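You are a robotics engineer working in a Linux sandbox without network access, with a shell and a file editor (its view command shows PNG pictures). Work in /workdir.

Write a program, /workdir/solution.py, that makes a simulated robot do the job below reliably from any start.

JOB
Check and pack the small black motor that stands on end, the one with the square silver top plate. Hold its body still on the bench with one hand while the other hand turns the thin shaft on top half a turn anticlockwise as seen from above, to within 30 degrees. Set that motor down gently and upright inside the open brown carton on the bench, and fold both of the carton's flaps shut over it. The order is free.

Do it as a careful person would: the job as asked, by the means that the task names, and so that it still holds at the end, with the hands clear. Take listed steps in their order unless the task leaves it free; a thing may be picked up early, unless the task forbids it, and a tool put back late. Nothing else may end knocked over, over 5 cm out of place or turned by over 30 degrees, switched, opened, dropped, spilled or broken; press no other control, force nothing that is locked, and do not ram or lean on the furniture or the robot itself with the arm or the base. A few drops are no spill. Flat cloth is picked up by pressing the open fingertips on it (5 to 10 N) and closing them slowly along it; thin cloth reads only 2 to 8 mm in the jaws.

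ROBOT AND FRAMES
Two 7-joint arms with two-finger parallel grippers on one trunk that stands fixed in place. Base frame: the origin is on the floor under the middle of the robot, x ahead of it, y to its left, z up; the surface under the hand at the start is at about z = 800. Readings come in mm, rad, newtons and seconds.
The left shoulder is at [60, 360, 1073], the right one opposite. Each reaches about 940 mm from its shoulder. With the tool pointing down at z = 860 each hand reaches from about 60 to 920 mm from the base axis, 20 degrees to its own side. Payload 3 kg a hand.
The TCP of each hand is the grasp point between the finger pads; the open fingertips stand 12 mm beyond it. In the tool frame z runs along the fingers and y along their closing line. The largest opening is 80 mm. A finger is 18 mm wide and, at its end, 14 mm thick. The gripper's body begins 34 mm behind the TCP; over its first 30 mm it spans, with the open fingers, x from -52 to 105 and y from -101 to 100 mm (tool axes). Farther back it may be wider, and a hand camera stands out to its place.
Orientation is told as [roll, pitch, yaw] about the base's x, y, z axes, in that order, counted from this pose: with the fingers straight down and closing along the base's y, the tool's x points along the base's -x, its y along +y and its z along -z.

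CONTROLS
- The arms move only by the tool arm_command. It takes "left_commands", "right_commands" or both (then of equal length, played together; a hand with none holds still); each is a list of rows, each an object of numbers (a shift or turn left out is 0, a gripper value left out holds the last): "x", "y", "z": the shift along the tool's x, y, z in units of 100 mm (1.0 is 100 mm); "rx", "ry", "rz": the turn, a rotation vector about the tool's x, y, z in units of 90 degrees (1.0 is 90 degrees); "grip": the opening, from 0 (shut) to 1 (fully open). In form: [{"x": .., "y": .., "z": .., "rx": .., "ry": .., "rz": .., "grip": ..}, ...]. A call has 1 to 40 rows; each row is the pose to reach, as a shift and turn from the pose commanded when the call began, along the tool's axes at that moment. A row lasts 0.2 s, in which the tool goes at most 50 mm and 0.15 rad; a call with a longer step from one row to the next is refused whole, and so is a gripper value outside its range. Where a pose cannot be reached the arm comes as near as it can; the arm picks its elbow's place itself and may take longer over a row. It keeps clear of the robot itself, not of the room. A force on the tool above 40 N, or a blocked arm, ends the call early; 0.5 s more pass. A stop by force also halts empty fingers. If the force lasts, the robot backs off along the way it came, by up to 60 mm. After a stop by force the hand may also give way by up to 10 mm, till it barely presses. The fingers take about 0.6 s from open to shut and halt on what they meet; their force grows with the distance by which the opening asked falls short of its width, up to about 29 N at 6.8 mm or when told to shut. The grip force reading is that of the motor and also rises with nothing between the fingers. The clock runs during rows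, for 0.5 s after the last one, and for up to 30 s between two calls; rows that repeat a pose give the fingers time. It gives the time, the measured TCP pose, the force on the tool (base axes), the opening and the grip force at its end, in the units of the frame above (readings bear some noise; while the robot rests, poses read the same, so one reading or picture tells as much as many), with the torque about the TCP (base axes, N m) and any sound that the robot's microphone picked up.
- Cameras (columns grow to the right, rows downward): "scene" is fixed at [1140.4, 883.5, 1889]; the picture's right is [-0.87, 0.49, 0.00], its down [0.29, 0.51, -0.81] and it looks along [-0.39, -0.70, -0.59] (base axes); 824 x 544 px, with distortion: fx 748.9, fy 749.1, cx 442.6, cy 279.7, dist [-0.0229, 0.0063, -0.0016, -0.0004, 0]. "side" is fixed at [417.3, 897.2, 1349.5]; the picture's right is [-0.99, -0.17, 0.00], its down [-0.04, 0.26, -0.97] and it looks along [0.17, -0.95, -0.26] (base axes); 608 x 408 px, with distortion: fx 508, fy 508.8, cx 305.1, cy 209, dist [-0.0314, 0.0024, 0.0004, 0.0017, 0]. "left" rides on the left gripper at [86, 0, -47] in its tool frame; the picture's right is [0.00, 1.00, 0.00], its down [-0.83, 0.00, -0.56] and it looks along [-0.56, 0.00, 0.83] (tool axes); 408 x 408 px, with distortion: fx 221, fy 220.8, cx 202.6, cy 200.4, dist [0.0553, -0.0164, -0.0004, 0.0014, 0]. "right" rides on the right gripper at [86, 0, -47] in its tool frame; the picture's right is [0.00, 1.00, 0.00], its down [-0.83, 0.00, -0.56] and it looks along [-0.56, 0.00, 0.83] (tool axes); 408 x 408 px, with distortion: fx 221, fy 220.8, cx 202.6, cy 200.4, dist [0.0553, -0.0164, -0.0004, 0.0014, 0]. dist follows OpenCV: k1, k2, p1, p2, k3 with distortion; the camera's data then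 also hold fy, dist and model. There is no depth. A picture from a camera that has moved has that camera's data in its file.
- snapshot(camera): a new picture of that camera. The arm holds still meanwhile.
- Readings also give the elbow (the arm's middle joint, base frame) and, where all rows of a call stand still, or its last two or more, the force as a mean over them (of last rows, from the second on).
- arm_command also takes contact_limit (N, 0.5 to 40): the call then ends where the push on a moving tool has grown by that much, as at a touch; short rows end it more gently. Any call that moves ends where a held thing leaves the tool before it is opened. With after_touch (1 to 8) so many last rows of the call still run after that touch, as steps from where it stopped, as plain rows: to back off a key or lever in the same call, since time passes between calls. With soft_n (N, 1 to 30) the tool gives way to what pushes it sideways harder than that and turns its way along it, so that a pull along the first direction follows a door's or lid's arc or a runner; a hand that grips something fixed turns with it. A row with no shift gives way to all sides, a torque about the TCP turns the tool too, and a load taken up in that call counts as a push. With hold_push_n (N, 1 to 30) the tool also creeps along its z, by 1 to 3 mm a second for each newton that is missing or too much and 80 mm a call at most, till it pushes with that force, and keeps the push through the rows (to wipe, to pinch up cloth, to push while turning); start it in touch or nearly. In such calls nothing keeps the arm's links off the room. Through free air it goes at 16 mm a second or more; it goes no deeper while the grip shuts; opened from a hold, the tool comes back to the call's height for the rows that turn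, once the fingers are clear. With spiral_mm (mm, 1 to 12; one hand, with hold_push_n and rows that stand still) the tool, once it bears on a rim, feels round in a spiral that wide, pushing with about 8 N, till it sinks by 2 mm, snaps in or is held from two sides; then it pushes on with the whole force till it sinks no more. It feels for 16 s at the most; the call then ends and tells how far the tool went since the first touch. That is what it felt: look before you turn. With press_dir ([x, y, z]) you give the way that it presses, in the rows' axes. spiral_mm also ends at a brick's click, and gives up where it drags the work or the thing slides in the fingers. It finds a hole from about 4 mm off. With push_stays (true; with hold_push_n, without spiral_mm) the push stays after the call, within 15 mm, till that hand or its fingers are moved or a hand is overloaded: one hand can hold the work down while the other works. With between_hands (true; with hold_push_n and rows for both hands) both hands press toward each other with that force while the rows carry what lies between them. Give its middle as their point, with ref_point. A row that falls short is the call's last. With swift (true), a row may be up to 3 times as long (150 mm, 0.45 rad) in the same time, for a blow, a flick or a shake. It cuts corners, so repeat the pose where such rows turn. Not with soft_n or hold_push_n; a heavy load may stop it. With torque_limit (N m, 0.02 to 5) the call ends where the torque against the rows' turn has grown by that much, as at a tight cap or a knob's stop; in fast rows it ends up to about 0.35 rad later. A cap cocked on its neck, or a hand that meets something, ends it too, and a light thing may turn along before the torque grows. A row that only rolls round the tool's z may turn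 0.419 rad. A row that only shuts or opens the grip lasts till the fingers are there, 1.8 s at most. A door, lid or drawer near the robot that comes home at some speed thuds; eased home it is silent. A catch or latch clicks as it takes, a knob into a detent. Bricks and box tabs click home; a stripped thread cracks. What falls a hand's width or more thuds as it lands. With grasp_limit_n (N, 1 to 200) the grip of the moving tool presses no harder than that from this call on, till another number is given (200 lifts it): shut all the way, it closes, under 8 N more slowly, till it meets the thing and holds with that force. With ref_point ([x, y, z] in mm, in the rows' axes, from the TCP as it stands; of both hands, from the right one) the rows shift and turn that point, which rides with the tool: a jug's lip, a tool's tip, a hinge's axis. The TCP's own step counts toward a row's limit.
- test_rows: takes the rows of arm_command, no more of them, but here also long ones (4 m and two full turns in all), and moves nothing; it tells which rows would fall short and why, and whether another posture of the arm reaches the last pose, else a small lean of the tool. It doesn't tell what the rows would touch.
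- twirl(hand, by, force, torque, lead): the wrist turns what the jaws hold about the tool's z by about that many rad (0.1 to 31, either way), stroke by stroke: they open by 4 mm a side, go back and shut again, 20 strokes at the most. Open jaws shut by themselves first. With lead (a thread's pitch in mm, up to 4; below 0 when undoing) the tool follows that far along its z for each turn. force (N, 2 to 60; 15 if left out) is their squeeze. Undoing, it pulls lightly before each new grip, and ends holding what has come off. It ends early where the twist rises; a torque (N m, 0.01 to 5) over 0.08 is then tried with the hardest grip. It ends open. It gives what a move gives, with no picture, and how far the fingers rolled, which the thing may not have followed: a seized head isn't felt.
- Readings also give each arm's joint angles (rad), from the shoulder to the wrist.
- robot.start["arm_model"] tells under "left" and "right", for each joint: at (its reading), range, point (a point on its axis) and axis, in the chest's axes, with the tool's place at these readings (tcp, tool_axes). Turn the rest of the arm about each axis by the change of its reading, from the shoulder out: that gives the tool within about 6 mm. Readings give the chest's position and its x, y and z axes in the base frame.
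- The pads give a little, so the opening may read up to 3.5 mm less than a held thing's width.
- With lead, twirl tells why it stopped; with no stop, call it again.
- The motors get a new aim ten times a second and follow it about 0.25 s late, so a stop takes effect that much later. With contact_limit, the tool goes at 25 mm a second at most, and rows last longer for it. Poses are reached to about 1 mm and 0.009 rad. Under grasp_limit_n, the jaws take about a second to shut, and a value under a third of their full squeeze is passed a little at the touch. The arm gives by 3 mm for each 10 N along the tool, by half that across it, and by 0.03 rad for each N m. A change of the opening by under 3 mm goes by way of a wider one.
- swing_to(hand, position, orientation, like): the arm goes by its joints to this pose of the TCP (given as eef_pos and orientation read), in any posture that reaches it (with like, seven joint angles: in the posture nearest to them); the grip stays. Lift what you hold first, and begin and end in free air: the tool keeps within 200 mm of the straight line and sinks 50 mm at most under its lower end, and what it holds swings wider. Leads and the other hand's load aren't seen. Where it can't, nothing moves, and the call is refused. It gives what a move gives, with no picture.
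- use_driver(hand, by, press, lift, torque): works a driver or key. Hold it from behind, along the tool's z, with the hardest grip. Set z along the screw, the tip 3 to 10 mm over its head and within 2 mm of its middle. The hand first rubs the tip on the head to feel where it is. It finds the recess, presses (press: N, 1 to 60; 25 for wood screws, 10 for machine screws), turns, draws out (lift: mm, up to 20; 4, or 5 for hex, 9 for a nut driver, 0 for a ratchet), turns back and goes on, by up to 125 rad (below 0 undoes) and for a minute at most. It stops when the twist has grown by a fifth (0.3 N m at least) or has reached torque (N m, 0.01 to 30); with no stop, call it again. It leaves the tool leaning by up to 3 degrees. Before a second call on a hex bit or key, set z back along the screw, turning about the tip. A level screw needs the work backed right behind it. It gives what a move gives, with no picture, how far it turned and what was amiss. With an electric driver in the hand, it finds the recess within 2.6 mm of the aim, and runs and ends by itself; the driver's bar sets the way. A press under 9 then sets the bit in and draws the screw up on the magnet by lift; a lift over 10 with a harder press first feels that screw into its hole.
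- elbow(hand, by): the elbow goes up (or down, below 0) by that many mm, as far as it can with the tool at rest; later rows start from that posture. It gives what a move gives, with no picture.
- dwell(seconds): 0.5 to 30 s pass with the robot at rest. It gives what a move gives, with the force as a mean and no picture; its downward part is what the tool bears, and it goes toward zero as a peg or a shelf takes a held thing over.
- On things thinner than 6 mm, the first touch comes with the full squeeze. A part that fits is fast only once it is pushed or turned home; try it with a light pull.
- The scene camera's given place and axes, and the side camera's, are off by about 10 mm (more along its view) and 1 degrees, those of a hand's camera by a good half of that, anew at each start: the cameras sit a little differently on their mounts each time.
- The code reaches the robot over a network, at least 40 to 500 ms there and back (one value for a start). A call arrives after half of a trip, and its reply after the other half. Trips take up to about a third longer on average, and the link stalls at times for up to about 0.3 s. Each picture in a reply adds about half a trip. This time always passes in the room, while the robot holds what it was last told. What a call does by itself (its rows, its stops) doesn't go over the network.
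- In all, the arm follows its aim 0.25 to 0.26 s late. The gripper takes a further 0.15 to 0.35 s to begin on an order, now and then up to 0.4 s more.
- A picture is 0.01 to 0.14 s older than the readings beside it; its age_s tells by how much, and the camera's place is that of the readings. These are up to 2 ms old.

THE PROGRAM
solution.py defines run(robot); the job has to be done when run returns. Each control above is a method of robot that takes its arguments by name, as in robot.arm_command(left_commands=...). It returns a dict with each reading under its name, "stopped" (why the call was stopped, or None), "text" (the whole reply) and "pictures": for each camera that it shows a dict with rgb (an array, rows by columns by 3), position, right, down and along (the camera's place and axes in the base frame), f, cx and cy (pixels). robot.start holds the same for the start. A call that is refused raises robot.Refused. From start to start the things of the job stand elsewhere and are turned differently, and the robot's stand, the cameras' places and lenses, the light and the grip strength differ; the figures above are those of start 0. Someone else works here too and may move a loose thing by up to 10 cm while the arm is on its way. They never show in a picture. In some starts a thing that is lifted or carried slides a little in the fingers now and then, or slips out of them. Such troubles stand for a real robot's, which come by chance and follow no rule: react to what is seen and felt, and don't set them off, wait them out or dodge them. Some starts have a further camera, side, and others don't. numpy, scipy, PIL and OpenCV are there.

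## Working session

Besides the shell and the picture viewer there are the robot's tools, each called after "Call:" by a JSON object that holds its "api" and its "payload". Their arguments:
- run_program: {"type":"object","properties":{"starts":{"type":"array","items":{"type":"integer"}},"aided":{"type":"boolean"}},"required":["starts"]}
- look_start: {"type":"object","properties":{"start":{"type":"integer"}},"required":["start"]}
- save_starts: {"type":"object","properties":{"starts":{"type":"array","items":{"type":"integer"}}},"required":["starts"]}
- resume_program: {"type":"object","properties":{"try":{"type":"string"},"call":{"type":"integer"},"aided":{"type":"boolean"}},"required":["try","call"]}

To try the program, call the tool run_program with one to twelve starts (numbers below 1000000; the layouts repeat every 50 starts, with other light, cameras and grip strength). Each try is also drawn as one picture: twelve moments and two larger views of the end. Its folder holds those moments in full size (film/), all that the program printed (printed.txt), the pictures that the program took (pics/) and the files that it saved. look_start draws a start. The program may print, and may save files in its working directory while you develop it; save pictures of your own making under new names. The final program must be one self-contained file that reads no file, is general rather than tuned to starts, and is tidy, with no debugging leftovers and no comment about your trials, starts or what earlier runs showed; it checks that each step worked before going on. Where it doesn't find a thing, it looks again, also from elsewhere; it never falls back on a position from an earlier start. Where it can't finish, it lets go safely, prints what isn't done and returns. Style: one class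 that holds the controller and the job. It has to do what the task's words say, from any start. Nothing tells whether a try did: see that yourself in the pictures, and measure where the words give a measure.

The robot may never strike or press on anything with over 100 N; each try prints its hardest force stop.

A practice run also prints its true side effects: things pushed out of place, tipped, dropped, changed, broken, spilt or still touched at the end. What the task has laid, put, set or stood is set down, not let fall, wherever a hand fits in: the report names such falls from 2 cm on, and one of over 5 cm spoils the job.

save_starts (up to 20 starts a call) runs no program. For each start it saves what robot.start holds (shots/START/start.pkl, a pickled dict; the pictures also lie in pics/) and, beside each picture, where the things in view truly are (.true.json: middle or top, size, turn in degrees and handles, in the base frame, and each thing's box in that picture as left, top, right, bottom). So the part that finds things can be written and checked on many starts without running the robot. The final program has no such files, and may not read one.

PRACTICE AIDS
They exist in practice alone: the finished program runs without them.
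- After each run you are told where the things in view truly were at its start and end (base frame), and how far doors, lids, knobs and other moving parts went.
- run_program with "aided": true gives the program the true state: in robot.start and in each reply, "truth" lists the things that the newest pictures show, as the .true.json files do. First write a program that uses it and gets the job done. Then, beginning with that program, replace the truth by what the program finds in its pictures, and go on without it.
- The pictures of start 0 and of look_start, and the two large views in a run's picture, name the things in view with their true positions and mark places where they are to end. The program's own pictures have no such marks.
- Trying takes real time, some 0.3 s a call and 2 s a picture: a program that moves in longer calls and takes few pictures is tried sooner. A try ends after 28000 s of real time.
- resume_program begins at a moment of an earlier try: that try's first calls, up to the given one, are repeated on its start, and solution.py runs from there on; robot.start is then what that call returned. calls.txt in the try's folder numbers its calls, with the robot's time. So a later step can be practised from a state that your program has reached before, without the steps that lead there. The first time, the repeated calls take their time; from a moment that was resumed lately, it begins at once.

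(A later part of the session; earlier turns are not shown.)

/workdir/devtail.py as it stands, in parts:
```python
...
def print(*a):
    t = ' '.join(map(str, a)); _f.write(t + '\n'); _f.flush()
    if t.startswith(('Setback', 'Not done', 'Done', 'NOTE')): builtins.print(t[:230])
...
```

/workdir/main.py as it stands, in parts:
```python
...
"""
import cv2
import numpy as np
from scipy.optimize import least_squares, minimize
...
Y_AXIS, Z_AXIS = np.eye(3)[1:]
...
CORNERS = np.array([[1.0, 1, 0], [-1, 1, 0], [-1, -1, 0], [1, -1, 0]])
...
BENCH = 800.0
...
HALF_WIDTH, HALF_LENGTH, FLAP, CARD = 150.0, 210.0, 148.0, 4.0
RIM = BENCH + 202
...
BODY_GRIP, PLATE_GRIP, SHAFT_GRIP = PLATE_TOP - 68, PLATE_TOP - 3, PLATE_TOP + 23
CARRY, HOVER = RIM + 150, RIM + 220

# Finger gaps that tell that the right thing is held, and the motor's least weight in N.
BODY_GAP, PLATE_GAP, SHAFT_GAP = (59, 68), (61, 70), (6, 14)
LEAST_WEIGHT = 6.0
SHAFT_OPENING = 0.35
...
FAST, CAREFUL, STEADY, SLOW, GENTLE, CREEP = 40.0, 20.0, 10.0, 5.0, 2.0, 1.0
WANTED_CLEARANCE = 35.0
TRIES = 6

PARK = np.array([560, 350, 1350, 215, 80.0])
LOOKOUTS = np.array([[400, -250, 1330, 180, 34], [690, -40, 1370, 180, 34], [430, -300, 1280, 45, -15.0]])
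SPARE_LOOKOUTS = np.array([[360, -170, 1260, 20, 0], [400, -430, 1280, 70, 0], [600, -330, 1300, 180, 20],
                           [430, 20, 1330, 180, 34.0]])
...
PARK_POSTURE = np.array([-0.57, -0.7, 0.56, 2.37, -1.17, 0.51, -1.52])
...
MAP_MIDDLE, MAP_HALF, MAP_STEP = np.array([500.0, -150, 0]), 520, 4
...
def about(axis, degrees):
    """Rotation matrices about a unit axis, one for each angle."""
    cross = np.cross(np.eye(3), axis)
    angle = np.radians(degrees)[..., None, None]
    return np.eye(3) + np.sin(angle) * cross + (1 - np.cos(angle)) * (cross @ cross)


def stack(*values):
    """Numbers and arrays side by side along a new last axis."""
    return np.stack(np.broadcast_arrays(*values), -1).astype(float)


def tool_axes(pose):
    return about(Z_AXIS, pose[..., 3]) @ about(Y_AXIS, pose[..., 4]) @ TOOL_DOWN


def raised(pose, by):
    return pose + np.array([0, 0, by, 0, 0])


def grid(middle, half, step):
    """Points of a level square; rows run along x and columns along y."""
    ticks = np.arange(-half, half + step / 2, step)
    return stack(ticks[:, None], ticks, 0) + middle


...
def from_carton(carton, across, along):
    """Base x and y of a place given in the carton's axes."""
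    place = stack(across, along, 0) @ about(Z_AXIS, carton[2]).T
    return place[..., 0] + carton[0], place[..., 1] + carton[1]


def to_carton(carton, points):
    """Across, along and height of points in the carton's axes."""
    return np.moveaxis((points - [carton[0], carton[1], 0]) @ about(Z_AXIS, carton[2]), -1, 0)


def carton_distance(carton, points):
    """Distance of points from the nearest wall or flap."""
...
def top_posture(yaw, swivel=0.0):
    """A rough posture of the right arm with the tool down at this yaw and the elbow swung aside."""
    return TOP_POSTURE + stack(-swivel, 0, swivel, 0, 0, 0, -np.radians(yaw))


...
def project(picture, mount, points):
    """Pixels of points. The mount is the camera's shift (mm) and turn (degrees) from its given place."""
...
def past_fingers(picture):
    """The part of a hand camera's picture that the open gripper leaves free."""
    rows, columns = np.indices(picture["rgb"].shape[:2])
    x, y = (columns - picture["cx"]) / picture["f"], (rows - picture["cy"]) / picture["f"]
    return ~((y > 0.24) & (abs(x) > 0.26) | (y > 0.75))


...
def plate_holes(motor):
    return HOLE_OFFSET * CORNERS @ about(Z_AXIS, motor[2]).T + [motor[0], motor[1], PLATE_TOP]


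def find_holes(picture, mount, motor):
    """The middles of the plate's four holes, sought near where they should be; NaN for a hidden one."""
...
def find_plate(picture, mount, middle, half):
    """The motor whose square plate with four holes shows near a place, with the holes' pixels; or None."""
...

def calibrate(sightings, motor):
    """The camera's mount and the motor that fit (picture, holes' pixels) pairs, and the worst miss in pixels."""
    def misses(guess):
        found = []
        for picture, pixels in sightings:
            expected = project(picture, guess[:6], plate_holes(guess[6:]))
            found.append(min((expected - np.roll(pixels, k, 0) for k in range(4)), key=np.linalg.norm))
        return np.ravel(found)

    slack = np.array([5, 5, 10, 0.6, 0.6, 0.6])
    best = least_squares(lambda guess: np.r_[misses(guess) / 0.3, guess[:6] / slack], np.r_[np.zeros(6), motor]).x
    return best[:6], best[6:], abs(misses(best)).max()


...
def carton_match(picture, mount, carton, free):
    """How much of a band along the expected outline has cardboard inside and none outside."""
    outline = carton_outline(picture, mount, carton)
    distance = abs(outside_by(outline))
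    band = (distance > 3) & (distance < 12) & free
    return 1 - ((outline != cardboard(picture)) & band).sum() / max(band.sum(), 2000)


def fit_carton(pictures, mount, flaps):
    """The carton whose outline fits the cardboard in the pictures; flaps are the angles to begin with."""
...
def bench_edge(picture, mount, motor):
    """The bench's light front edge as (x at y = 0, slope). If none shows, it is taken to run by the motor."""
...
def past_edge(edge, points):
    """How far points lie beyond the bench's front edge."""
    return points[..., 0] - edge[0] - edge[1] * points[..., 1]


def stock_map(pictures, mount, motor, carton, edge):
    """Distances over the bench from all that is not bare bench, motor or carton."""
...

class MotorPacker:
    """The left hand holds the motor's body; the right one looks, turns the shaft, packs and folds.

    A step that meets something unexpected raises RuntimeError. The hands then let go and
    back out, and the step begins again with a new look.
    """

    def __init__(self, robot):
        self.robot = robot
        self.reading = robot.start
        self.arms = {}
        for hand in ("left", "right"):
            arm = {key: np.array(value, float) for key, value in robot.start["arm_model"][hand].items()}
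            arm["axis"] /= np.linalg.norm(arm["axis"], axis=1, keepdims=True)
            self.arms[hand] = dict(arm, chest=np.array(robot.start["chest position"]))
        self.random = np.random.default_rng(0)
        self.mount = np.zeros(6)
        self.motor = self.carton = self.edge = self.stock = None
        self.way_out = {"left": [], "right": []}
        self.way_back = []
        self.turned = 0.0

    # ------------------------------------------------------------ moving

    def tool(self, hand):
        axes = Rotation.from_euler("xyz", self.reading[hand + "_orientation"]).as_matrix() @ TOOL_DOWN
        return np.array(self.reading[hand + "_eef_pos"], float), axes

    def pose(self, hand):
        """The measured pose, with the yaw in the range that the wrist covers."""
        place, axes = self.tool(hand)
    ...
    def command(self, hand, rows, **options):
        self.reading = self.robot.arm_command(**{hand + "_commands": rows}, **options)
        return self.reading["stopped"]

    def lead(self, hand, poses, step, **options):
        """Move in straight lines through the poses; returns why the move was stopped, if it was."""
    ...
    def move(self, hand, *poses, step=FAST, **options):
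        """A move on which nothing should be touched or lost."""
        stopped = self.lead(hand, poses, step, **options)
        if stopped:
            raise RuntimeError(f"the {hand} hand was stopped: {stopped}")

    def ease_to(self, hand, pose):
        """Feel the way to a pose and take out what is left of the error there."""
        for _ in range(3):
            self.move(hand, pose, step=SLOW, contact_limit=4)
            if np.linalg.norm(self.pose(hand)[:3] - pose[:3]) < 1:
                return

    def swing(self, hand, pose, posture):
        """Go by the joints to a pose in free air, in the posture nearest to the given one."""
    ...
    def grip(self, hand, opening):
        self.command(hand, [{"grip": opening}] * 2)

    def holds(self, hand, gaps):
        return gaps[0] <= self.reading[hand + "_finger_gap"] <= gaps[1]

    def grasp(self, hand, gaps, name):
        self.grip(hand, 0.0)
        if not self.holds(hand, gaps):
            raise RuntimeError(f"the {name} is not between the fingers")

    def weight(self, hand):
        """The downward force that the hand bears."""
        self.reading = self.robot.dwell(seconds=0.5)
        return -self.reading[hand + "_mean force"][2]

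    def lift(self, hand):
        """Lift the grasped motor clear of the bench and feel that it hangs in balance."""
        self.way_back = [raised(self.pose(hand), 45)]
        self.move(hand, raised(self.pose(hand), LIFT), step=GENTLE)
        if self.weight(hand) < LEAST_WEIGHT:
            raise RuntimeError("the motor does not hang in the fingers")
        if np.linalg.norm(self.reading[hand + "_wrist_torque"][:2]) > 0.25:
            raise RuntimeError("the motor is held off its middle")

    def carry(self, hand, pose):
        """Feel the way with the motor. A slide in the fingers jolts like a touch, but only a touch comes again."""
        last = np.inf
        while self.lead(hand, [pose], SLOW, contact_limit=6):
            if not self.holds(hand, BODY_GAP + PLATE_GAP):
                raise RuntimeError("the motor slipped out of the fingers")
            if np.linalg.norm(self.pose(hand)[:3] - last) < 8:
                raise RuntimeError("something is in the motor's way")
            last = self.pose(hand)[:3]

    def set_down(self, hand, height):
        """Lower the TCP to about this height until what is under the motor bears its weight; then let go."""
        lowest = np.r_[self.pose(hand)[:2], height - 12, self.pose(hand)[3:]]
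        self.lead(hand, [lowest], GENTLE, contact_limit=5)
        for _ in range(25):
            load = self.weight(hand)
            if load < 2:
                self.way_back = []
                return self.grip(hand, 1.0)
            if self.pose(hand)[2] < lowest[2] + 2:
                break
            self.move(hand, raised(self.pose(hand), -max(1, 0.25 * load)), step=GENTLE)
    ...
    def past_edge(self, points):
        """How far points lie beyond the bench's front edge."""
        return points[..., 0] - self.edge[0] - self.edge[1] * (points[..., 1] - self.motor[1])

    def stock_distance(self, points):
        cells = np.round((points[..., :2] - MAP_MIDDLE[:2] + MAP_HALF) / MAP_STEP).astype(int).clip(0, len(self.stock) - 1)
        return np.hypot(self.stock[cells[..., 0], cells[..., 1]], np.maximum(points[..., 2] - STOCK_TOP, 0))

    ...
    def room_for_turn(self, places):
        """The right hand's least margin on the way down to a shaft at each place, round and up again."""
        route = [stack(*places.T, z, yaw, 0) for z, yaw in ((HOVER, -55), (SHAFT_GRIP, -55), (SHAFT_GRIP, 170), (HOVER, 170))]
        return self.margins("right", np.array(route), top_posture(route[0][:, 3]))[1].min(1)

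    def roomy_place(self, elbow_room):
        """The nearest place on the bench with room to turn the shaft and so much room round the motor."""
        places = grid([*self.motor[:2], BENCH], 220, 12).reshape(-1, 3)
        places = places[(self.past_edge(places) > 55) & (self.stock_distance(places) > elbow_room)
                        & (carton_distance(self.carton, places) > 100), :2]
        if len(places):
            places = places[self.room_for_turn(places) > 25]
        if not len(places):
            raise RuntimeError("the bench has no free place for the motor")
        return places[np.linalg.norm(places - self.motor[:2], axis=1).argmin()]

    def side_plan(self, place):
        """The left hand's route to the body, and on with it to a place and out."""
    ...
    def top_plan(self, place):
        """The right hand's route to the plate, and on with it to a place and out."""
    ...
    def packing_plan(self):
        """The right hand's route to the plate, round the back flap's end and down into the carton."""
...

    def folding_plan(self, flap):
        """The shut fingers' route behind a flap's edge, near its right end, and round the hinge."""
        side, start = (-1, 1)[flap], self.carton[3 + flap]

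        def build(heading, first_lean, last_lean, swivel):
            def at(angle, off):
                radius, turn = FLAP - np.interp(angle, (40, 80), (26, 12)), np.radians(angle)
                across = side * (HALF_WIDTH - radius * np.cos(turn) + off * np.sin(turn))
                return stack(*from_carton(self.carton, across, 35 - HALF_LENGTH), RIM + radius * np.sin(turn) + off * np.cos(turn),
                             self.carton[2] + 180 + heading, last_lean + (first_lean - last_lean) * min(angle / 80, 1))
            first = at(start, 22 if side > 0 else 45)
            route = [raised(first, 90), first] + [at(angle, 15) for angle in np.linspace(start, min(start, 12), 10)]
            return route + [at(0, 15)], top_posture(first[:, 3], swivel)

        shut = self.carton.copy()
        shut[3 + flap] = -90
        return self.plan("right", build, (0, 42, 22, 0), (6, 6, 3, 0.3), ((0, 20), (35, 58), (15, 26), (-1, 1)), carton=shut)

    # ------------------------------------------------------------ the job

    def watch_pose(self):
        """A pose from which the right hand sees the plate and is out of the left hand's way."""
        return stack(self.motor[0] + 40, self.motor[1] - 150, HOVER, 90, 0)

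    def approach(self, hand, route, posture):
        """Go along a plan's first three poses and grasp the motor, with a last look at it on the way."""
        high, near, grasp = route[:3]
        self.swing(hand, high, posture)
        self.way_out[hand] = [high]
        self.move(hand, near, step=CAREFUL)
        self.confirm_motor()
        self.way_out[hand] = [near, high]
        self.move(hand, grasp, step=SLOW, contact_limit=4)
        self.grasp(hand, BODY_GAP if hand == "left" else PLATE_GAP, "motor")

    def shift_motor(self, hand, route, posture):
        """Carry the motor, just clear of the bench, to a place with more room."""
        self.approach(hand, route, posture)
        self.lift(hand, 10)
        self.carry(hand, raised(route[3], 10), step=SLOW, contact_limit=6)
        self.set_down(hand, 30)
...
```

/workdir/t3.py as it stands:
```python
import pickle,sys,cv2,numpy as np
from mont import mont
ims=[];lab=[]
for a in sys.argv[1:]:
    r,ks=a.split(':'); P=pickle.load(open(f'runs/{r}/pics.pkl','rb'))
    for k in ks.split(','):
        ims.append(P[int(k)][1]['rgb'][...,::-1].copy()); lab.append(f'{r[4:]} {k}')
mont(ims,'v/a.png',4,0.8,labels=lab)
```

```bash
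cd /workdir && cp main.py main_old.py && python3 - <<'EOF'
s=open('main.py').read()
head=s[:s.index('class MotorPacker:')]
head=head.replace('''CARRY, HOVER = RIM + 150, RIM + 220
''','''CARRY, HOVER = RIM + 150, RIM + 220
LIFT = 12.0
''').replace('''BODY_GAP, PLATE_GAP, SHAFT_GAP = (59, 68), (61, 70), (6, 14)''','''MOTOR_GAP, SHAFT_GAP = (59, 70), (6, 14)''').replace('TRIES = 6','ROUNDS = 10')
mid=s[s.index('    # ------------------------------------------------------------ moving'):s.index('    def grasp(self')]
plan=s[s.index('    def stock_distance'):s.index('    def folding_plan')]
plan=plan.replace('''        """The nearest place on the bench with room to turn the shaft and so much room round the motor."""
        places = grid([*self.motor[:2], BENCH], 220, 12).reshape(-1, 3)
        places = places[(self.past_edge(places) > 55) & (self.stock_distance(places) > elbow_room)
                        & (carton_distance(self.carton, places) > 100), :2]
''','''        """The nearest other place on the bench with room to turn the shaft and so much room round the motor."""
        places = grid([*self.motor[:2], BENCH], 220, 12).reshape(-1, 3)
        places = places[(past_edge(self.edge, places) > 55) & (self.stock_distance(places) > elbow_room)
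                        & (carton_distance(self.carton, places) > 100), :2]
        places = places[np.linalg.norm(places - self.motor[:2], axis=1) > 25]
''')
new=head+'''class MotorPacker:
    """The left hand holds the motor's body; the right one looks, turns the shaft, packs and folds.

    Each step of the job goes in rounds: look, end if the step's goal is met, else do one thing
    toward it. What meets something unexpected raises RuntimeError. After every round the hands
    let go and retrace their trails into free air.
    """

    def __init__(self, robot):
        self.robot = robot
        self.reading = robot.start
        self.arms = {}
        for hand in ("left", "right"):
            arm = {key: np.array(value, float) for key, value in robot.start["arm_model"][hand].items()}
            arm["axis"] /= np.linalg.norm(arm["axis"], axis=1, keepdims=True)
            self.arms[hand] = dict(arm, chest=np.array(robot.start["chest position"]))
        self.random = np.random.default_rng(0)
        self.mount = np.zeros(6)
        self.motor = self.carton = self.edge = self.stock = None
        self.trails = {"left": [], "right": []}
        self.turned = 0.0

'''+mid+'''    def grasp(self, hand, gaps, name):
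        self.grip(hand, 0.0)
        if not self.holds(hand, gaps):
            raise RuntimeError(f"the {name} is not between the fingers")

    def weight(self, hand):
        """The downward force that the hand bears."""
        self.reading = self.robot.dwell(seconds=0.5)
        return -self.reading[hand + "_mean force"][2]

    def lift(self, hand):
        """Lift the grasped motor clear of the bench and feel that it hangs in balance."""
        self.move(hand, raised(self.pose(hand), LIFT), step=GENTLE)
        if self.weight(hand) < LEAST_WEIGHT:
            raise RuntimeError("the motor does not hang in the fingers")
        if np.linalg.norm(self.reading[hand + "_wrist_torque"][:2]) > 0.25:
            raise RuntimeError("the motor is held off its middle")

    def carry(self, hand, pose):
        """Feel the way with the motor. A slide in the fingers jolts like a touch, but only a touch comes again."""
        last = np.inf
        while self.lead(hand, [pose], SLOW, contact_limit=6):
            if not self.holds(hand, MOTOR_GAP):
                raise RuntimeError("the motor slipped out of the fingers")
            if np.linalg.norm(self.pose(hand)[:3] - last) < 8:
                raise RuntimeError("something is in the motor's way")
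            last = self.pose(hand)[:3]

    def set_down(self, hand, height):
        """Lower the TCP to about this height, until what is under the motor bears its weight; then let go."""
        lowest = at_height(self.pose(hand), height - 10)
        if self.pose(hand)[2] > height + 35:
            self.carry(hand, at_height(lowest, height + 25))
        self.lead(hand, [lowest], GENTLE, contact_limit=5)
        for _ in range(25):
            load = self.weight(hand)
            if load < 2:
                return self.grip(hand, 1.0)
            if self.pose(hand)[2] < lowest[2] + 2:
                break
            self.move(hand, raised(self.pose(hand), -max(1, 0.25 * load)), step=GENTLE)
        raise RuntimeError("nothing bears the motor")

    def withdraw(self, hand):
        """Put back what the hand carries, let go and retrace its trail without sinking."""
        trail = self.trails[hand]
        if trail and self.holds(hand, MOTOR_GAP) and self.weight(hand) > LEAST_WEIGHT:
            while len(trail) > 2:
                self.move(hand, trail[-1], step=CAREFUL)
                trail.pop()
            self.set_down(hand, GRIP_HEIGHT[hand])
        if trail and self.holds(hand, (3, 78)):
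            self.grip(hand, SHAFT_OPENING if self.holds(hand, (3, 30)) else 1.0)
        while trail:
            self.move(hand, at_height(trail[-1], max(trail[-1][2], self.pose(hand)[2])), step=CAREFUL)
            trail.pop()

    def clear_hands(self):
        self.withdraw("right")
        self.withdraw("left")
        if abs(self.pose("left") - PARK).max() > 10:
            if self.pose("left")[4] < 45:
                self.move("left", np.r_[PARK[:3], 0, 0])
            self.swing("left", PARK, PARK_POSTURE)

    # ------------------------------------------------------------ looking

    def picture(self, pose=None):
        """A picture from the right hand at rest, after going to the pose if one is given."""
        if pose is not None:
            self.move("right", pose)
        self.reading = self.robot.dwell(seconds=0.5)
        return self.robot.snapshot(camera="right")["pictures"]["right"]

    def look_round(self):
        self.grip("right", 1.0)
        self.swing("right", LOOKOUTS[0], top_posture(LOOKOUTS[0, 3]))
        return [self.picture()] + [self.picture(pose) for pose in LOOKOUTS[1:]]

    def find_motor(self, pictures):
        """Find the motor roughly, in these pictures or else from further lookouts."""
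        for picture in chain(pictures, map(self.picture, SPARE_LOOKOUTS)):
            found = find_plate(picture, self.mount, MAP_MIDDLE, 400)
            if found:
                self.motor = found[0]
                return
        raise RuntimeError("no standing motor is in sight")

    def measure_carton(self, pictures):
        flaps = (100, 100) if self.carton is None else self.carton[3:]
        carton = fit_carton(pictures, self.mount, flaps)
        if np.median([carton_match(picture, self.mount, carton, past_fingers(picture)) for picture in pictures]) < 0.8:
            raise RuntimeError("the carton does not show clearly")
        self.carton = carton

    def survey(self, pictures):
        """Look at the motor from above, calibrate the camera on its plate and measure the carton and the free bench."""
        pictures = pictures + [self.picture(stack(*self.motor[:2], HOVER, yaw, 0)) for yaw in (180, 90, 0, -90)]
        sightings = [(picture, find_plate(picture, self.mount, self.motor, 40)) for picture in pictures]
        sightings = [(picture, found[1]) for picture, found in sightings if found]
        if len(sightings) < 3:
            raise RuntimeError("the motor is no longer where it was seen")
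        mount, motor, miss = calibrate(sightings, self.motor)
        if miss > 1:
            raise RuntimeError("the pictures disagree on where the motor stands")
        self.mount, self.motor = mount, motor
        self.measure_carton(pictures)
        self.edge = bench_edge(pictures[0], mount, motor)
        self.stock = stock_map(pictures, mount, motor, self.carton, self.edge)

    def confirm_motor(self):
        if not plate_in_place(self.picture(), self.mount, self.motor):
            raise RuntimeError("the motor is no longer where it was seen")

    def confirm_carton(self):
        picture = self.picture()
        free = past_fingers(picture).astype(np.uint8)
        if self.holds("right", MOTOR_GAP):
            pose = self.pose("right")
            box = np.concatenate([45 * CORNERS + [0, 0, z] for z in (12, -135)]) @ about(Z_AXIS, pose[3]).T + pose[:3]
            cv2.fillConvexPoly(free, cv2.convexHull(project(picture, self.mount, box).astype(np.int32)), 0)
        if carton_match(picture, self.mount, self.carton, free > 0) < 0.5:
            raise RuntimeError("the carton is no longer where it was seen")

    # ------------------------------------------------------------ planning

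'''+plan+'''    def folding_plan(self, flap):
        """The shut fingers' route behind a flap's edge, near its right end, and round the hinge."""
        side, start = (-1, 1)[flap], self.carton[3 + flap]

        def build(heading, first_lean, last_lean, swivel):
            def at(angle, off):
                radius, turn = FLAP - np.interp(angle, (40, 80), (26, 8)), np.radians(angle)
                across = side * (HALF_WIDTH - radius * np.cos(turn) + off * np.sin(turn))
                return stack(*from_carton(self.carton, across, 35 - HALF_LENGTH), RIM + radius * np.sin(turn) + off * np.cos(turn),
                             self.carton[2] + 180 + heading, last_lean + (first_lean - last_lean) * min(angle / 80, 1))
            behind = at(start, 27 if side > 0 else 45)
            before = behind - np.pad(70 * tool_axes(behind)[..., 2], ((0, 0), (0, 2)))
            route = [at_height(before, HOVER), before, behind] + [at(angle, 15) for angle in np.linspace(start, 6, 10)]
            return route + [at(0, 15)], top_posture(behind[:, 3], swivel)

        shut = self.carton.copy()
        shut[3 + flap] = -90
        return self.plan("right", build, (0, 42, 22, 0), (6, 6, 3, 0.3), ((0, 20), (35, 58), (15, 26), (-1, 1)), carton=shut)

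    # ------------------------------------------------------------ the job

    def watch_pose(self):
        """A pose from which the right hand sees the plate and is out of the left hand's way."""
        return stack(self.motor[0] + 40, self.motor[1] - 150, HOVER, 90, 0)

    def take_motor(self, hand, route, posture):
        """Go along a plan's first three poses and grasp the motor, looking on the way that it still stands there."""
        self.swing(hand, route[0], posture)
        self.grip(hand, 1.0)
        for start, end in zip(route[:2], route[1:3]):
            self.trails[hand].append(start)
            self.ease_to(hand, end)
            self.confirm_motor()
        self.grasp(hand, MOTOR_GAP, "motor")

    def make_room(self):
        """Carry the motor just clear of the bench to a roomier place, by its body or else by its plate."""
        self.move("right", self.watch_pose())
        hand, plan = "left", self.side_plan(self.roomy_place(75))
        if not plan:
            hand, plan = "right", self.top_plan(self.roomy_place(90))
        if not plan:
            raise RuntimeError("neither hand has a clear way to the motor")
        old, new = plan[0][2:4]
        self.take_motor(hand, *plan)
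        self.lift(hand)
        try:
            self.carry(hand, raised(new, LIFT))
        finally:
            for pose in self.trails[hand]:
                pose[:2] += self.pose(hand)[:2] - old[:2]
        self.set_down(hand, GRIP_HEIGHT[hand])

    def twist(self):
        """Pinch the shaft of the held motor and turn it through what is left of the half turn."""
        # The open fingers stand across the left hand's line, clear of its camera.
        high = stack(*self.motor[:2], HOVER, self.pose("left")[3] - 180, 0)
        self.swing("right", high, top_posture(high[3]))
        self.grip("right", SHAFT_OPENING)
        self.trails["right"] = [self.watch_pose(), high]
        self.move("right", at_height(high, SHAFT_GRIP + 60), step=CAREFUL)
        self.ease_to("right", at_height(high, SHAFT_GRIP))
        self.grasp("right", SHAFT_GAP, "shaft")
        before = self.pose("right")[3]
        turns = np.linspace(0, 180 - self.turned, 37)[1:].tolist()
        stopped = self.command("right", [{"rz": -turn / 90} for turn in turns], contact_limit=15)
        self.turned += self.pose("right")[3] - before
        self.trails["right"][-1] = at_height(self.pose("right"), HOVER)
        if stopped or not self.holds("right", SHAFT_GAP) or not self.holds("left", MOTOR_GAP):
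            raise RuntimeError("the turn of the shaft was cut short")

    def stow(self, route, posture):
        lifted, beside, entry, low, floor = route[3:]
        self.take_motor("right", route, posture)
        self.lift("right")
        trail = self.trails["right"]
        for pose in (lifted, beside):
            self.move("right", pose, step=CAREFUL)
            trail.append(pose)
        for pose in (entry, low):
            self.confirm_carton()
            self.carry("right", pose)
            trail.append(pose)
        self.set_down("right", floor[2])

    def fold(self, flap):
        plan = self.folding_plan(flap)
        if not plan:
            raise RuntimeError("a flap is out of reach")
        (high, before, behind, *arc, shut), posture = plan
        self.move("right", high)
        self.swing("right", high, posture)
        self.confirm_carton()
        self.grip("right", 0.0)
        self.trails["right"] = [high]
        try:
            self.move("right", before, behind, step=SLOW, contact_limit=6)
            self.move("right", *arc, step=STEADY, contact_limit=8)
            home = self.lead("right", [raised(shut, -10)], CREEP, contact_limit=4)
        finally:
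            self.trails["right"].append(raised(self.pose("right"), 60))
        if not home or abs(self.pose("right")[2] - shut[2]) > 10:
            raise RuntimeError("a flap did not come home")
        self.carton[3 + flap] = 0

    def turn_shaft(self):
        """One round of turning the shaft; true if it is turned."""
        if self.turned > 170:
            return True
        pictures = self.look_round()
        self.find_motor(pictures)
        self.survey(pictures)
        roomy = self.room_for_turn(self.motor[None, :2])[0] > 12
        self.move("right", self.watch_pose())
        plan = roomy and self.side_plan(self.motor[:2])
        if plan:
            self.take_motor("left", *plan)
            self.twist()
        else:
            self.make_room()
        return False

    def pack_motor(self):
        """One round of packing; true if the pictures show the motor standing in the carton."""
        pictures = self.look_round()
        self.find_motor(pictures)
        self.measure_carton(pictures)
        across, along, _ = to_carton(self.carton, np.r_[self.motor[:2], BENCH])
        if abs(across) < HALF_WIDTH and abs(along) < HALF_LENGTH:
            return True
        self.survey(pictures)
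        plan = self.packing_plan()
        if plan:
            self.stow(*plan)
        else:
            self.make_room()
        return False

    def fold_flaps(self):
        """One round of folding, the nearer flap first; true if the pictures show both flaps shut."""
        self.measure_carton(self.look_round())
        still_open = np.flatnonzero(self.carton[3:] > 8)
        if len(still_open):
            self.fold(still_open[0])
        return not len(still_open)

    def achieve(self, step):
        """Run a step's rounds until its goal is met. The last rounds only clear the hands."""
        for rounds_left in range(ROUNDS, -3, -1):
            try:
                self.clear_hands()
                if rounds_left <= 0 or step():
                    return rounds_left > 0
            except (RuntimeError, self.robot.Refused) as trouble:
                print(f"Setback: {trouble}.")
        return False

    def run(self):
        steps = [(self.turn_shaft, "turning the shaft"), (self.pack_motor, "packing the motor"),
                 (self.fold_flaps, "folding the flaps")]
        for index, (step, _) in enumerate(steps):
            if not self.achieve(step):
                print("Not done: " + ", ".join(name for _, name in steps[index:]) + ".")
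                return
        print("Done: the shaft is turned, the motor stands in the carton and the flaps are shut.")


def run(robot):
    MotorPacker(robot).run()
'''
new=new.replace('''import cv2
import numpy''','''from itertools import chain

import cv2
import numpy''').replace('''def raised(pose, by):
    return pose + np.array([0, 0, by, 0, 0])
''','''def raised(pose, by):
    return pose + np.array([0, 0, by, 0, 0])


def at_height(pose, z):
    return raised(pose * [1, 1, 0, 1, 1], z)
''').replace('''CARRY, HOVER = RIM''','''GRIP_HEIGHT = {"left": BODY_GRIP, "right": PLATE_GRIP}
CARRY, HOVER = RIM''').replace('''def calibrate(''','''def plate_in_place(picture, mount, motor):
    """Whether at least two of the plate's holes show where they should."""
    return (np.linalg.norm(find_holes(picture, mount, motor) - plate_holes(motor), axis=1) < 4).sum() >= 2


def calibrate(''')
open('main.py','w').write(new)
EOF
python3 -c "import main"; grep -n "calibrate\|snap" runs/013_start16/log.txt | cut -c1-200 | head -40; cat mont.py
```

```text
6:6 snap 0 [439.0, -370.0, 862.0] 90.0 [770.0, 30.0, 804.0] 78.0
9:9 snap 1 [439.0, -370.0, 862.0] 90.0 [770.0, 30.0, 804.0] 78.0
12:12 snap 2 [439.0, -370.0, 862.0] 90.0 [770.0, 30.0, 804.0] 78.0
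16:15 snap 3 [439.0, -370.0, 862.0] 90.0 [770.0, 30.0, 804.0] 78.0
19:18 snap 4 [439.0, -370.0, 862.0] 90.0 [770.0, 30.0, 804.0] 78.0
22:21 snap 5 [439.0, -370.0, 862.0] 90.0 [770.0, 30.0, 804.0] 78.0
25:24 snap 6 [439.0, -370.0, 862.0] 90.0 [770.0, 30.0, 804.0] 78.0
33:    calibrate (5, [-2.04, 3.99, -14.22, -0.13, -0.21, -0.25], [439.8, -369.6, 0.0], np.float64(0.16))
49:30 snap 7 [439.0, -370.0, 862.0] 90.0 [770.0, 30.0, 804.0] 78.0
69:49 snap 8 [440.0, -369.0, 862.0] 90.0 [770.0, 30.0, 804.0] 78.0
72:52 snap 9 [440.0, -369.0, 862.0] 90.0 [770.0, 30.0, 804.0] 78.0
75:55 snap 10 [440.0, -369.0, 862.0] 90.0 [770.0, 30.0, 804.0] 78.0
79:58 snap 11 [440.0, -369.0, 862.0] 90.0 [770.0, 30.0, 804.0] 78.0
82:61 snap 12 [440.0, -369.0, 862.0] 90.0 [770.0, 30.0, 804.0] 78.0
85:64 snap 13 [440.0, -369.0, 862.0] 90.0 [770.0, 30.0, 804.0] 78.0
88:67 snap 14 [440.0, -369.0, 862.0] 90.0 [770.0, 30.0, 804.0] 78.0
96:    calibrate (5, [-2.59, 3.84, -14.53, -0.18, -0.14, -0.2], [440.2, -369.0, 0.2], np.float64(0.14))
110:71 snap 15 [440.0, -369.0, 862.0] 90.0 [770.0, 30.0, 804.0] 78.0
117:77 snap 16 [439.0, -370.0, 878.0] 90.0 [770.0, 30.0, 804.0] 78.0
121:81 snap 17 [584.0, -285.0, 1092.0] 114.0 [770.0, 30.0, 804.0] 78.0
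126:85 snap 18 [689.0, -45.0, 1095.0] 114.0 [770.0, 30.0, 900.0] 78.0
148:105 snap 19 [441.0, -369.0, 862.0] 90.0 [770.0, 30.0, 804.0] 78.0
151:108 snap 20 [441.0, -369.0, 862.0] 90.0 [770.0, 30.0, 804.0] 78.0
154:111 snap 21 [441.0, -369.0, 862.0] 90.0 [770.0, 30.0, 804.0] 78.0
158:114 snap 22 [441.0, -369.0, 862.0] 90.0 [770.0, 30.0, 804.0] 78.0
161:117 snap 23 [441.0, -369.0, 862.0] 90.0 [770.0, 30.0, 804.0] 78.0
164:120 snap 24 [441.0, -369.0, 862.0] 90.0 [770.0, 30.0, 804.0] 78.0
167:123 snap 25 [441.0, -369.0, 862.0] 90.0 [770.0, 30.0, 804.0] 78.0
175:    calibrate (5, [-2.06, 3.96, -14.5, -0.15, -0.19, -0.26], [441.7, -369.1, 0.0], np.float64(0.18))
189:127 snap 26 [441.0, -369.0, 862.0] 90.0 [770.0, 30.0, 804.0] 78.0
196:133 snap 27 [443.0, -369.0, 877.0] 90.0 [770.0, 30.0, 804.0] 78.0
200:137 snap 28 [659.0, -303.0, 1093.0] 119.0 [770.0, 30.0, 804.0] 78.0
205:141 snap 29 [678.0, -45.0, 1091.0] 119.0 [770.0, 30.0, 900.0] 78.0
218:153 snap 30 [757.0, -32.0, 866.0] 119.0 [770.0, 30.0, 900.0] 78.0
226:160 snap 31 [757.0, -32.0, 866.0] 119.0 [770.0, 30.0, 804.0] 78.0
229:163 snap 32 [757.0, -32.0, 866.0] 119.0 [770.0, 30.0, 804.0] 78.0
232:166 snap 33 [757.0, -32.0, 866.0] 119.0 [770.0, 30.0, 804.0] 78.0
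241:170 snap 34 [757.0, -32.0, 866.0] 119.0 [770.0, 30.0, 900.0] 78.0
253:181 snap 35 [757.0, -32.0, 866.0] 119.0 [770.0, 30.0, 804.0] 78.0
256:184 snap 36 [757.0, -32.0, 866.0] 119.0 [770.0, 30.0, 804.0] 78.0
import sys, cv2, numpy as np
def mont(files,out,cols=3,scale=1.0,crop=None,labels=None):
    ims=[]
    for i,f in enumerate(files):
        im=cv2.imread(f) if isinstance(f,str) else f
        if crop: im=im[crop[1]:crop[3],crop[0]:crop[2]]
        im=cv2.resize(im,None,fx=scale,fy=scale,interpolation=cv2.INTER_CUBIC if scale>1 else cv2.INTER_AREA)
        if labels: cv2.putText(im,str(labels[i]),(4,16),0,0.55,(0,255,255),2)
        ims.append(im)
    h=max(i.shape[0] for i in ims); w=max(i.shape[1] for i in ims)
    rows=(len(ims)+cols-1)//cols
    M=np.zeros((rows*h,cols*w,3),np.uint8)
    for k,im in enumerate(ims):
        M[k//cols*h:k//cols*h+im.shape[0],k%cols*w:k%cols*w+im.shape[1]]=im
    cv2.imwrite(out,M)
```

```bash
cd /workdir && python3 t3.py 013_start16:7,15,16,26,27 013_start33:7,15,16 013_start4:7,15,16 013_start38:7 && for r in 013_start33 013_start4 013_start38; do grep -c snap runs/$r/log.txt; done
```

```text
35
52
79
```

View /workdir/v/a.png

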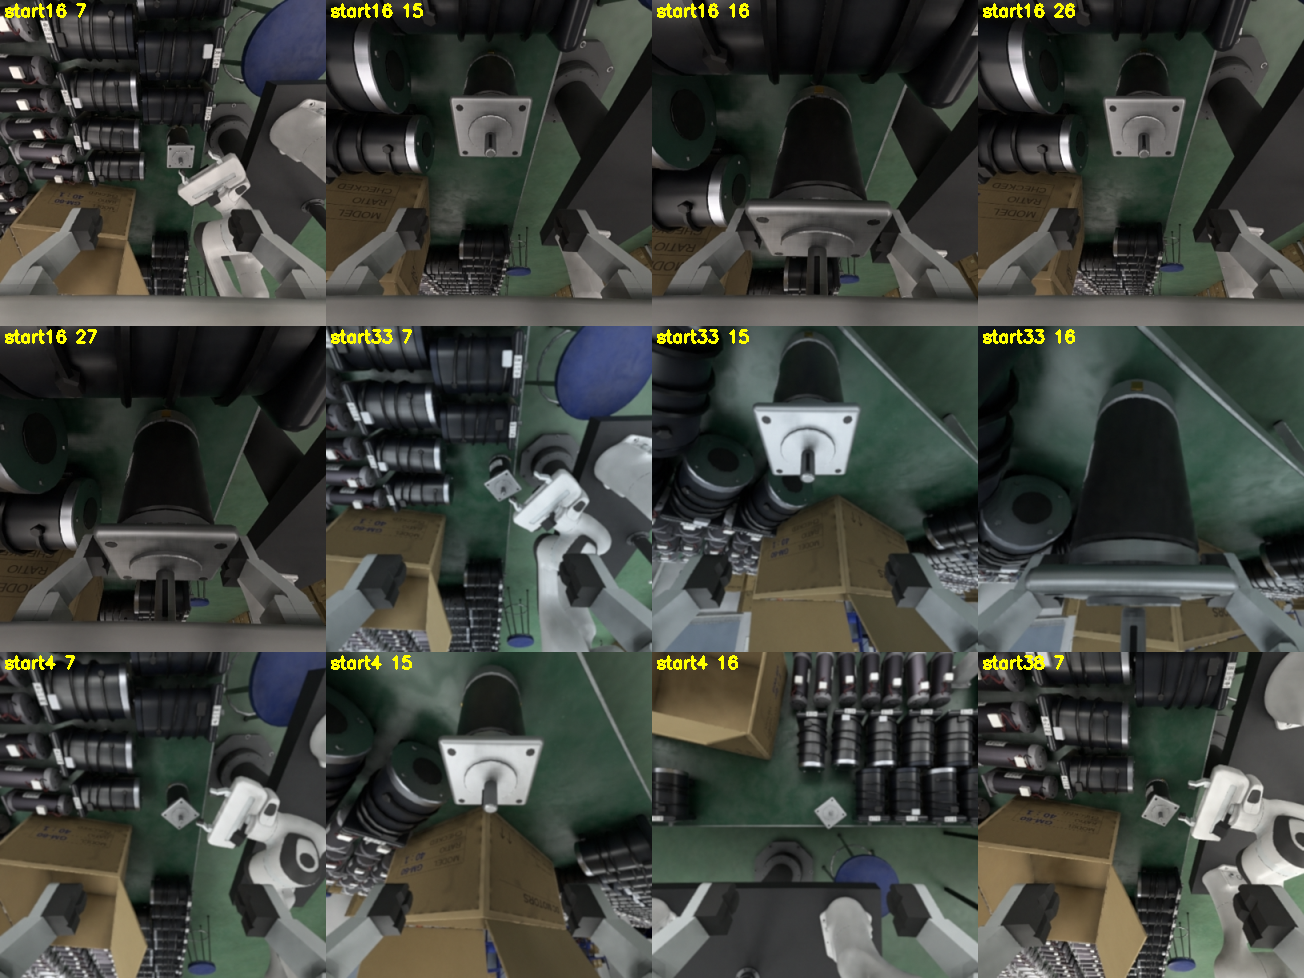

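```bash
cd /workdir && cat > t4.py <<'EOF'
import pickle,re,glob,numpy as np,sys
from main import *
rng=np.random.default_rng(0)
for r in sys.argv[1:]:
    P=pickle.load(open(f'runs/{r}/pics.pkl','rb')); L=open(f'runs/{r}/log.txt').read().split('\n')
    cal=None; fresh=0
    for l in L:
        if 'calibrate' in l:
            v=eval(l.split('calibrate')[1].replace('np.float64','')); cal=np.array(v[1]),np.array(v[2]); fresh=1
        m=re.match(r'\d+ snap (\d+)',l)
        if m and fresh:
            fresh=0; k=int(m.group(1)); pic=P[k][1]
            d=np.linalg.norm(find_holes(pic,*cal)-plate_holes(cal[1]),axis=1)
            fp=0;N=200
            for _ in range(N):
                a=rng.uniform(0,6.28); rr=rng.uniform(8,100)
                fp+=plate_in_place(pic,cal[0],cal[1]+[rr*np.cos(a),rr*np.sin(a),rng.uniform(-20,20)])
            print(r,k,d.round(1),plate_in_place(pic,*cal),'fp',fp/N)
EOF
python3 t4.py 012_start0 013_start16 013_start19 013_start3 013_start33 013_start38 013_start4; grep -h dwell runs/013_start{16,3,33,19}/log.txt | awk -F'[][]' '{split($4,a,","); if (a[3]<-8) print $4,"|",$6}' | head -40
```

```text
-0.1, 0.24, -11.7 | -0.02, -0.01, 0.0
0.25, 0.01, -11.42 | 0.0, 0.03, 0.03
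0.34, -0.01, -11.79 | 0.0, 0.0, -0.03
0.45, -0.01, -11.44 | -0.03, -0.01, -0.01
-0.31, -0.17, -10.11 | 0.02, -0.01, 0.01
0.08, -0.03, -11.74 | -0.02, 0.0, 0.02
0.16, 0.06, -11.53 | -0.02, 0.03, 0.04
0.03, 0.05, -11.58 | 0.01, -0.01, 0.03
0.07, -0.03, -11.34 | 0.02, 0.0, -0.02
-0.18, 0.1, -10.25 | -0.05, -0.01, 0.0
-0.21, 0.34, -11.59 | -0.01, 0.02, 0.01
0.0, -0.07, -11.66 | -0.04, 0.0, 0.01
0.01, -0.16, -11.62 | 0.01, -0.04, 0.0
0.05, -0.18, -11.77 | 0.01, 0.02, -0.03
0.1, -0.22, -11.29 | 0.01, 0.03, -0.01
-0.2, -0.15, -11.48 | -0.03, 0.01, -0.02
-0.07, 0.06, -11.57 | -0.04, -0.04, -0.03
0.13, -0.14, -11.36 | -0.01, -0.03, -0.01
-0.26, -0.21, -11.64 | 0.01, -0.01, -0.06
0.48, 0.21, -9.2 | -0.06, -0.13, 0.01
-0.23, 0.17, -11.41 | 0.02, -0.01, 0.02
-0.06, 0.38, -11.56 | 0.0, 0.0, -0.01
0.09, -0.31, -11.26 | -0.03, 0.02, 0.03
0.08, -0.29, -11.55 | -0.02, 0.02, -0.03
0.18, -0.01, -11.56 | 0.04, 0.04, -0.01
-0.13, -0.07, -11.63 | 0.02, -0.01, -0.01
0.06, 0.08, -11.65 | 0.03, 0.0, 0.01
0.24, -0.25, -8.88 | -0.08, 0.01, 0.0Traceback (most recent call last):
  File "/workdir/t4.py", line 5, in <module>
    P=pickle.load(open(f'runs/{r}/pics.pkl','rb')); L=open(f'runs/{r}/log.txt').read().split('\n')
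                                                      ~~~~^^^^^^^^^^^^^^^^^^^^^
FileNotFoundError: [Errno 2] No such file or directory: 'runs/012_start0/log.txt'
```

```bash
cd /workdir && python3 t4.py 013_start16 013_start19 013_start3 013_start33 013_start38 013_start4
```

```text
013_start16 7 [0.8 0.5 0.4 0.4] True fp 0.05
013_start16 15 [1.2 1.1 1.1 1.1] True fp 0.095
013_start16 26 [0.6 0.6 0.5 0.7] True fp 0.07
013_start19 7 [0.5 0.3 0.6 0.8] True fp 0.015
013_start19 15 [0.6 0.6 0.6 0.4] True fp 0.025
013_start19 23 [0.8 0.8 1.  0.9] True fp 0.1
013_start19 33 [1.  0.9 0.8 0.9] True fp 0.055
013_start3 7 [0.5 0.3 0.1 0.3] True fp 0.035
013_start3 15 [1.1 1.3 1.3 1. ] True fp 0.075
013_start33 7 [0.6 0.4 0.2 0.2] True fp 0.02
013_start33 15 [0.6 0.8 0.6 0.5] True fp 0.065
013_start38 7 [0.1 0.  0.1 0.2] True fp 0.015
013_start38 15 [0.4 0.3 0.1 0.1] True fp 0.02
013_start38 23 [0.3 0.2 0.1 0.2] True fp 0.035
013_start38 34 [0.3 0.4 0.4 0.3] True fp 0.065
013_start38 42 [0.7 0.7 0.6 0.7] True fp 0.085
013_start38 53 [0.5 0.2 0.4 0.7] True fp 0.05
013_start38 64 [0.7 0.6 0.6 0.7] True fp 0.05
013_start38 75 [0.3 0.4 0.2 0.3] True fp 0.035
013_start4 7 [0.8 0.2 0.8 0.8] True fp 0.0
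013_start4 15 [1.  0.7 0.4 0.9] True fp 0.085
013_start4 23 [0.6 0.6 0.6 0.4] True fp 0.07
013_start4 32 [0.7 0.7 1.  0.9] True fp 0.065
```

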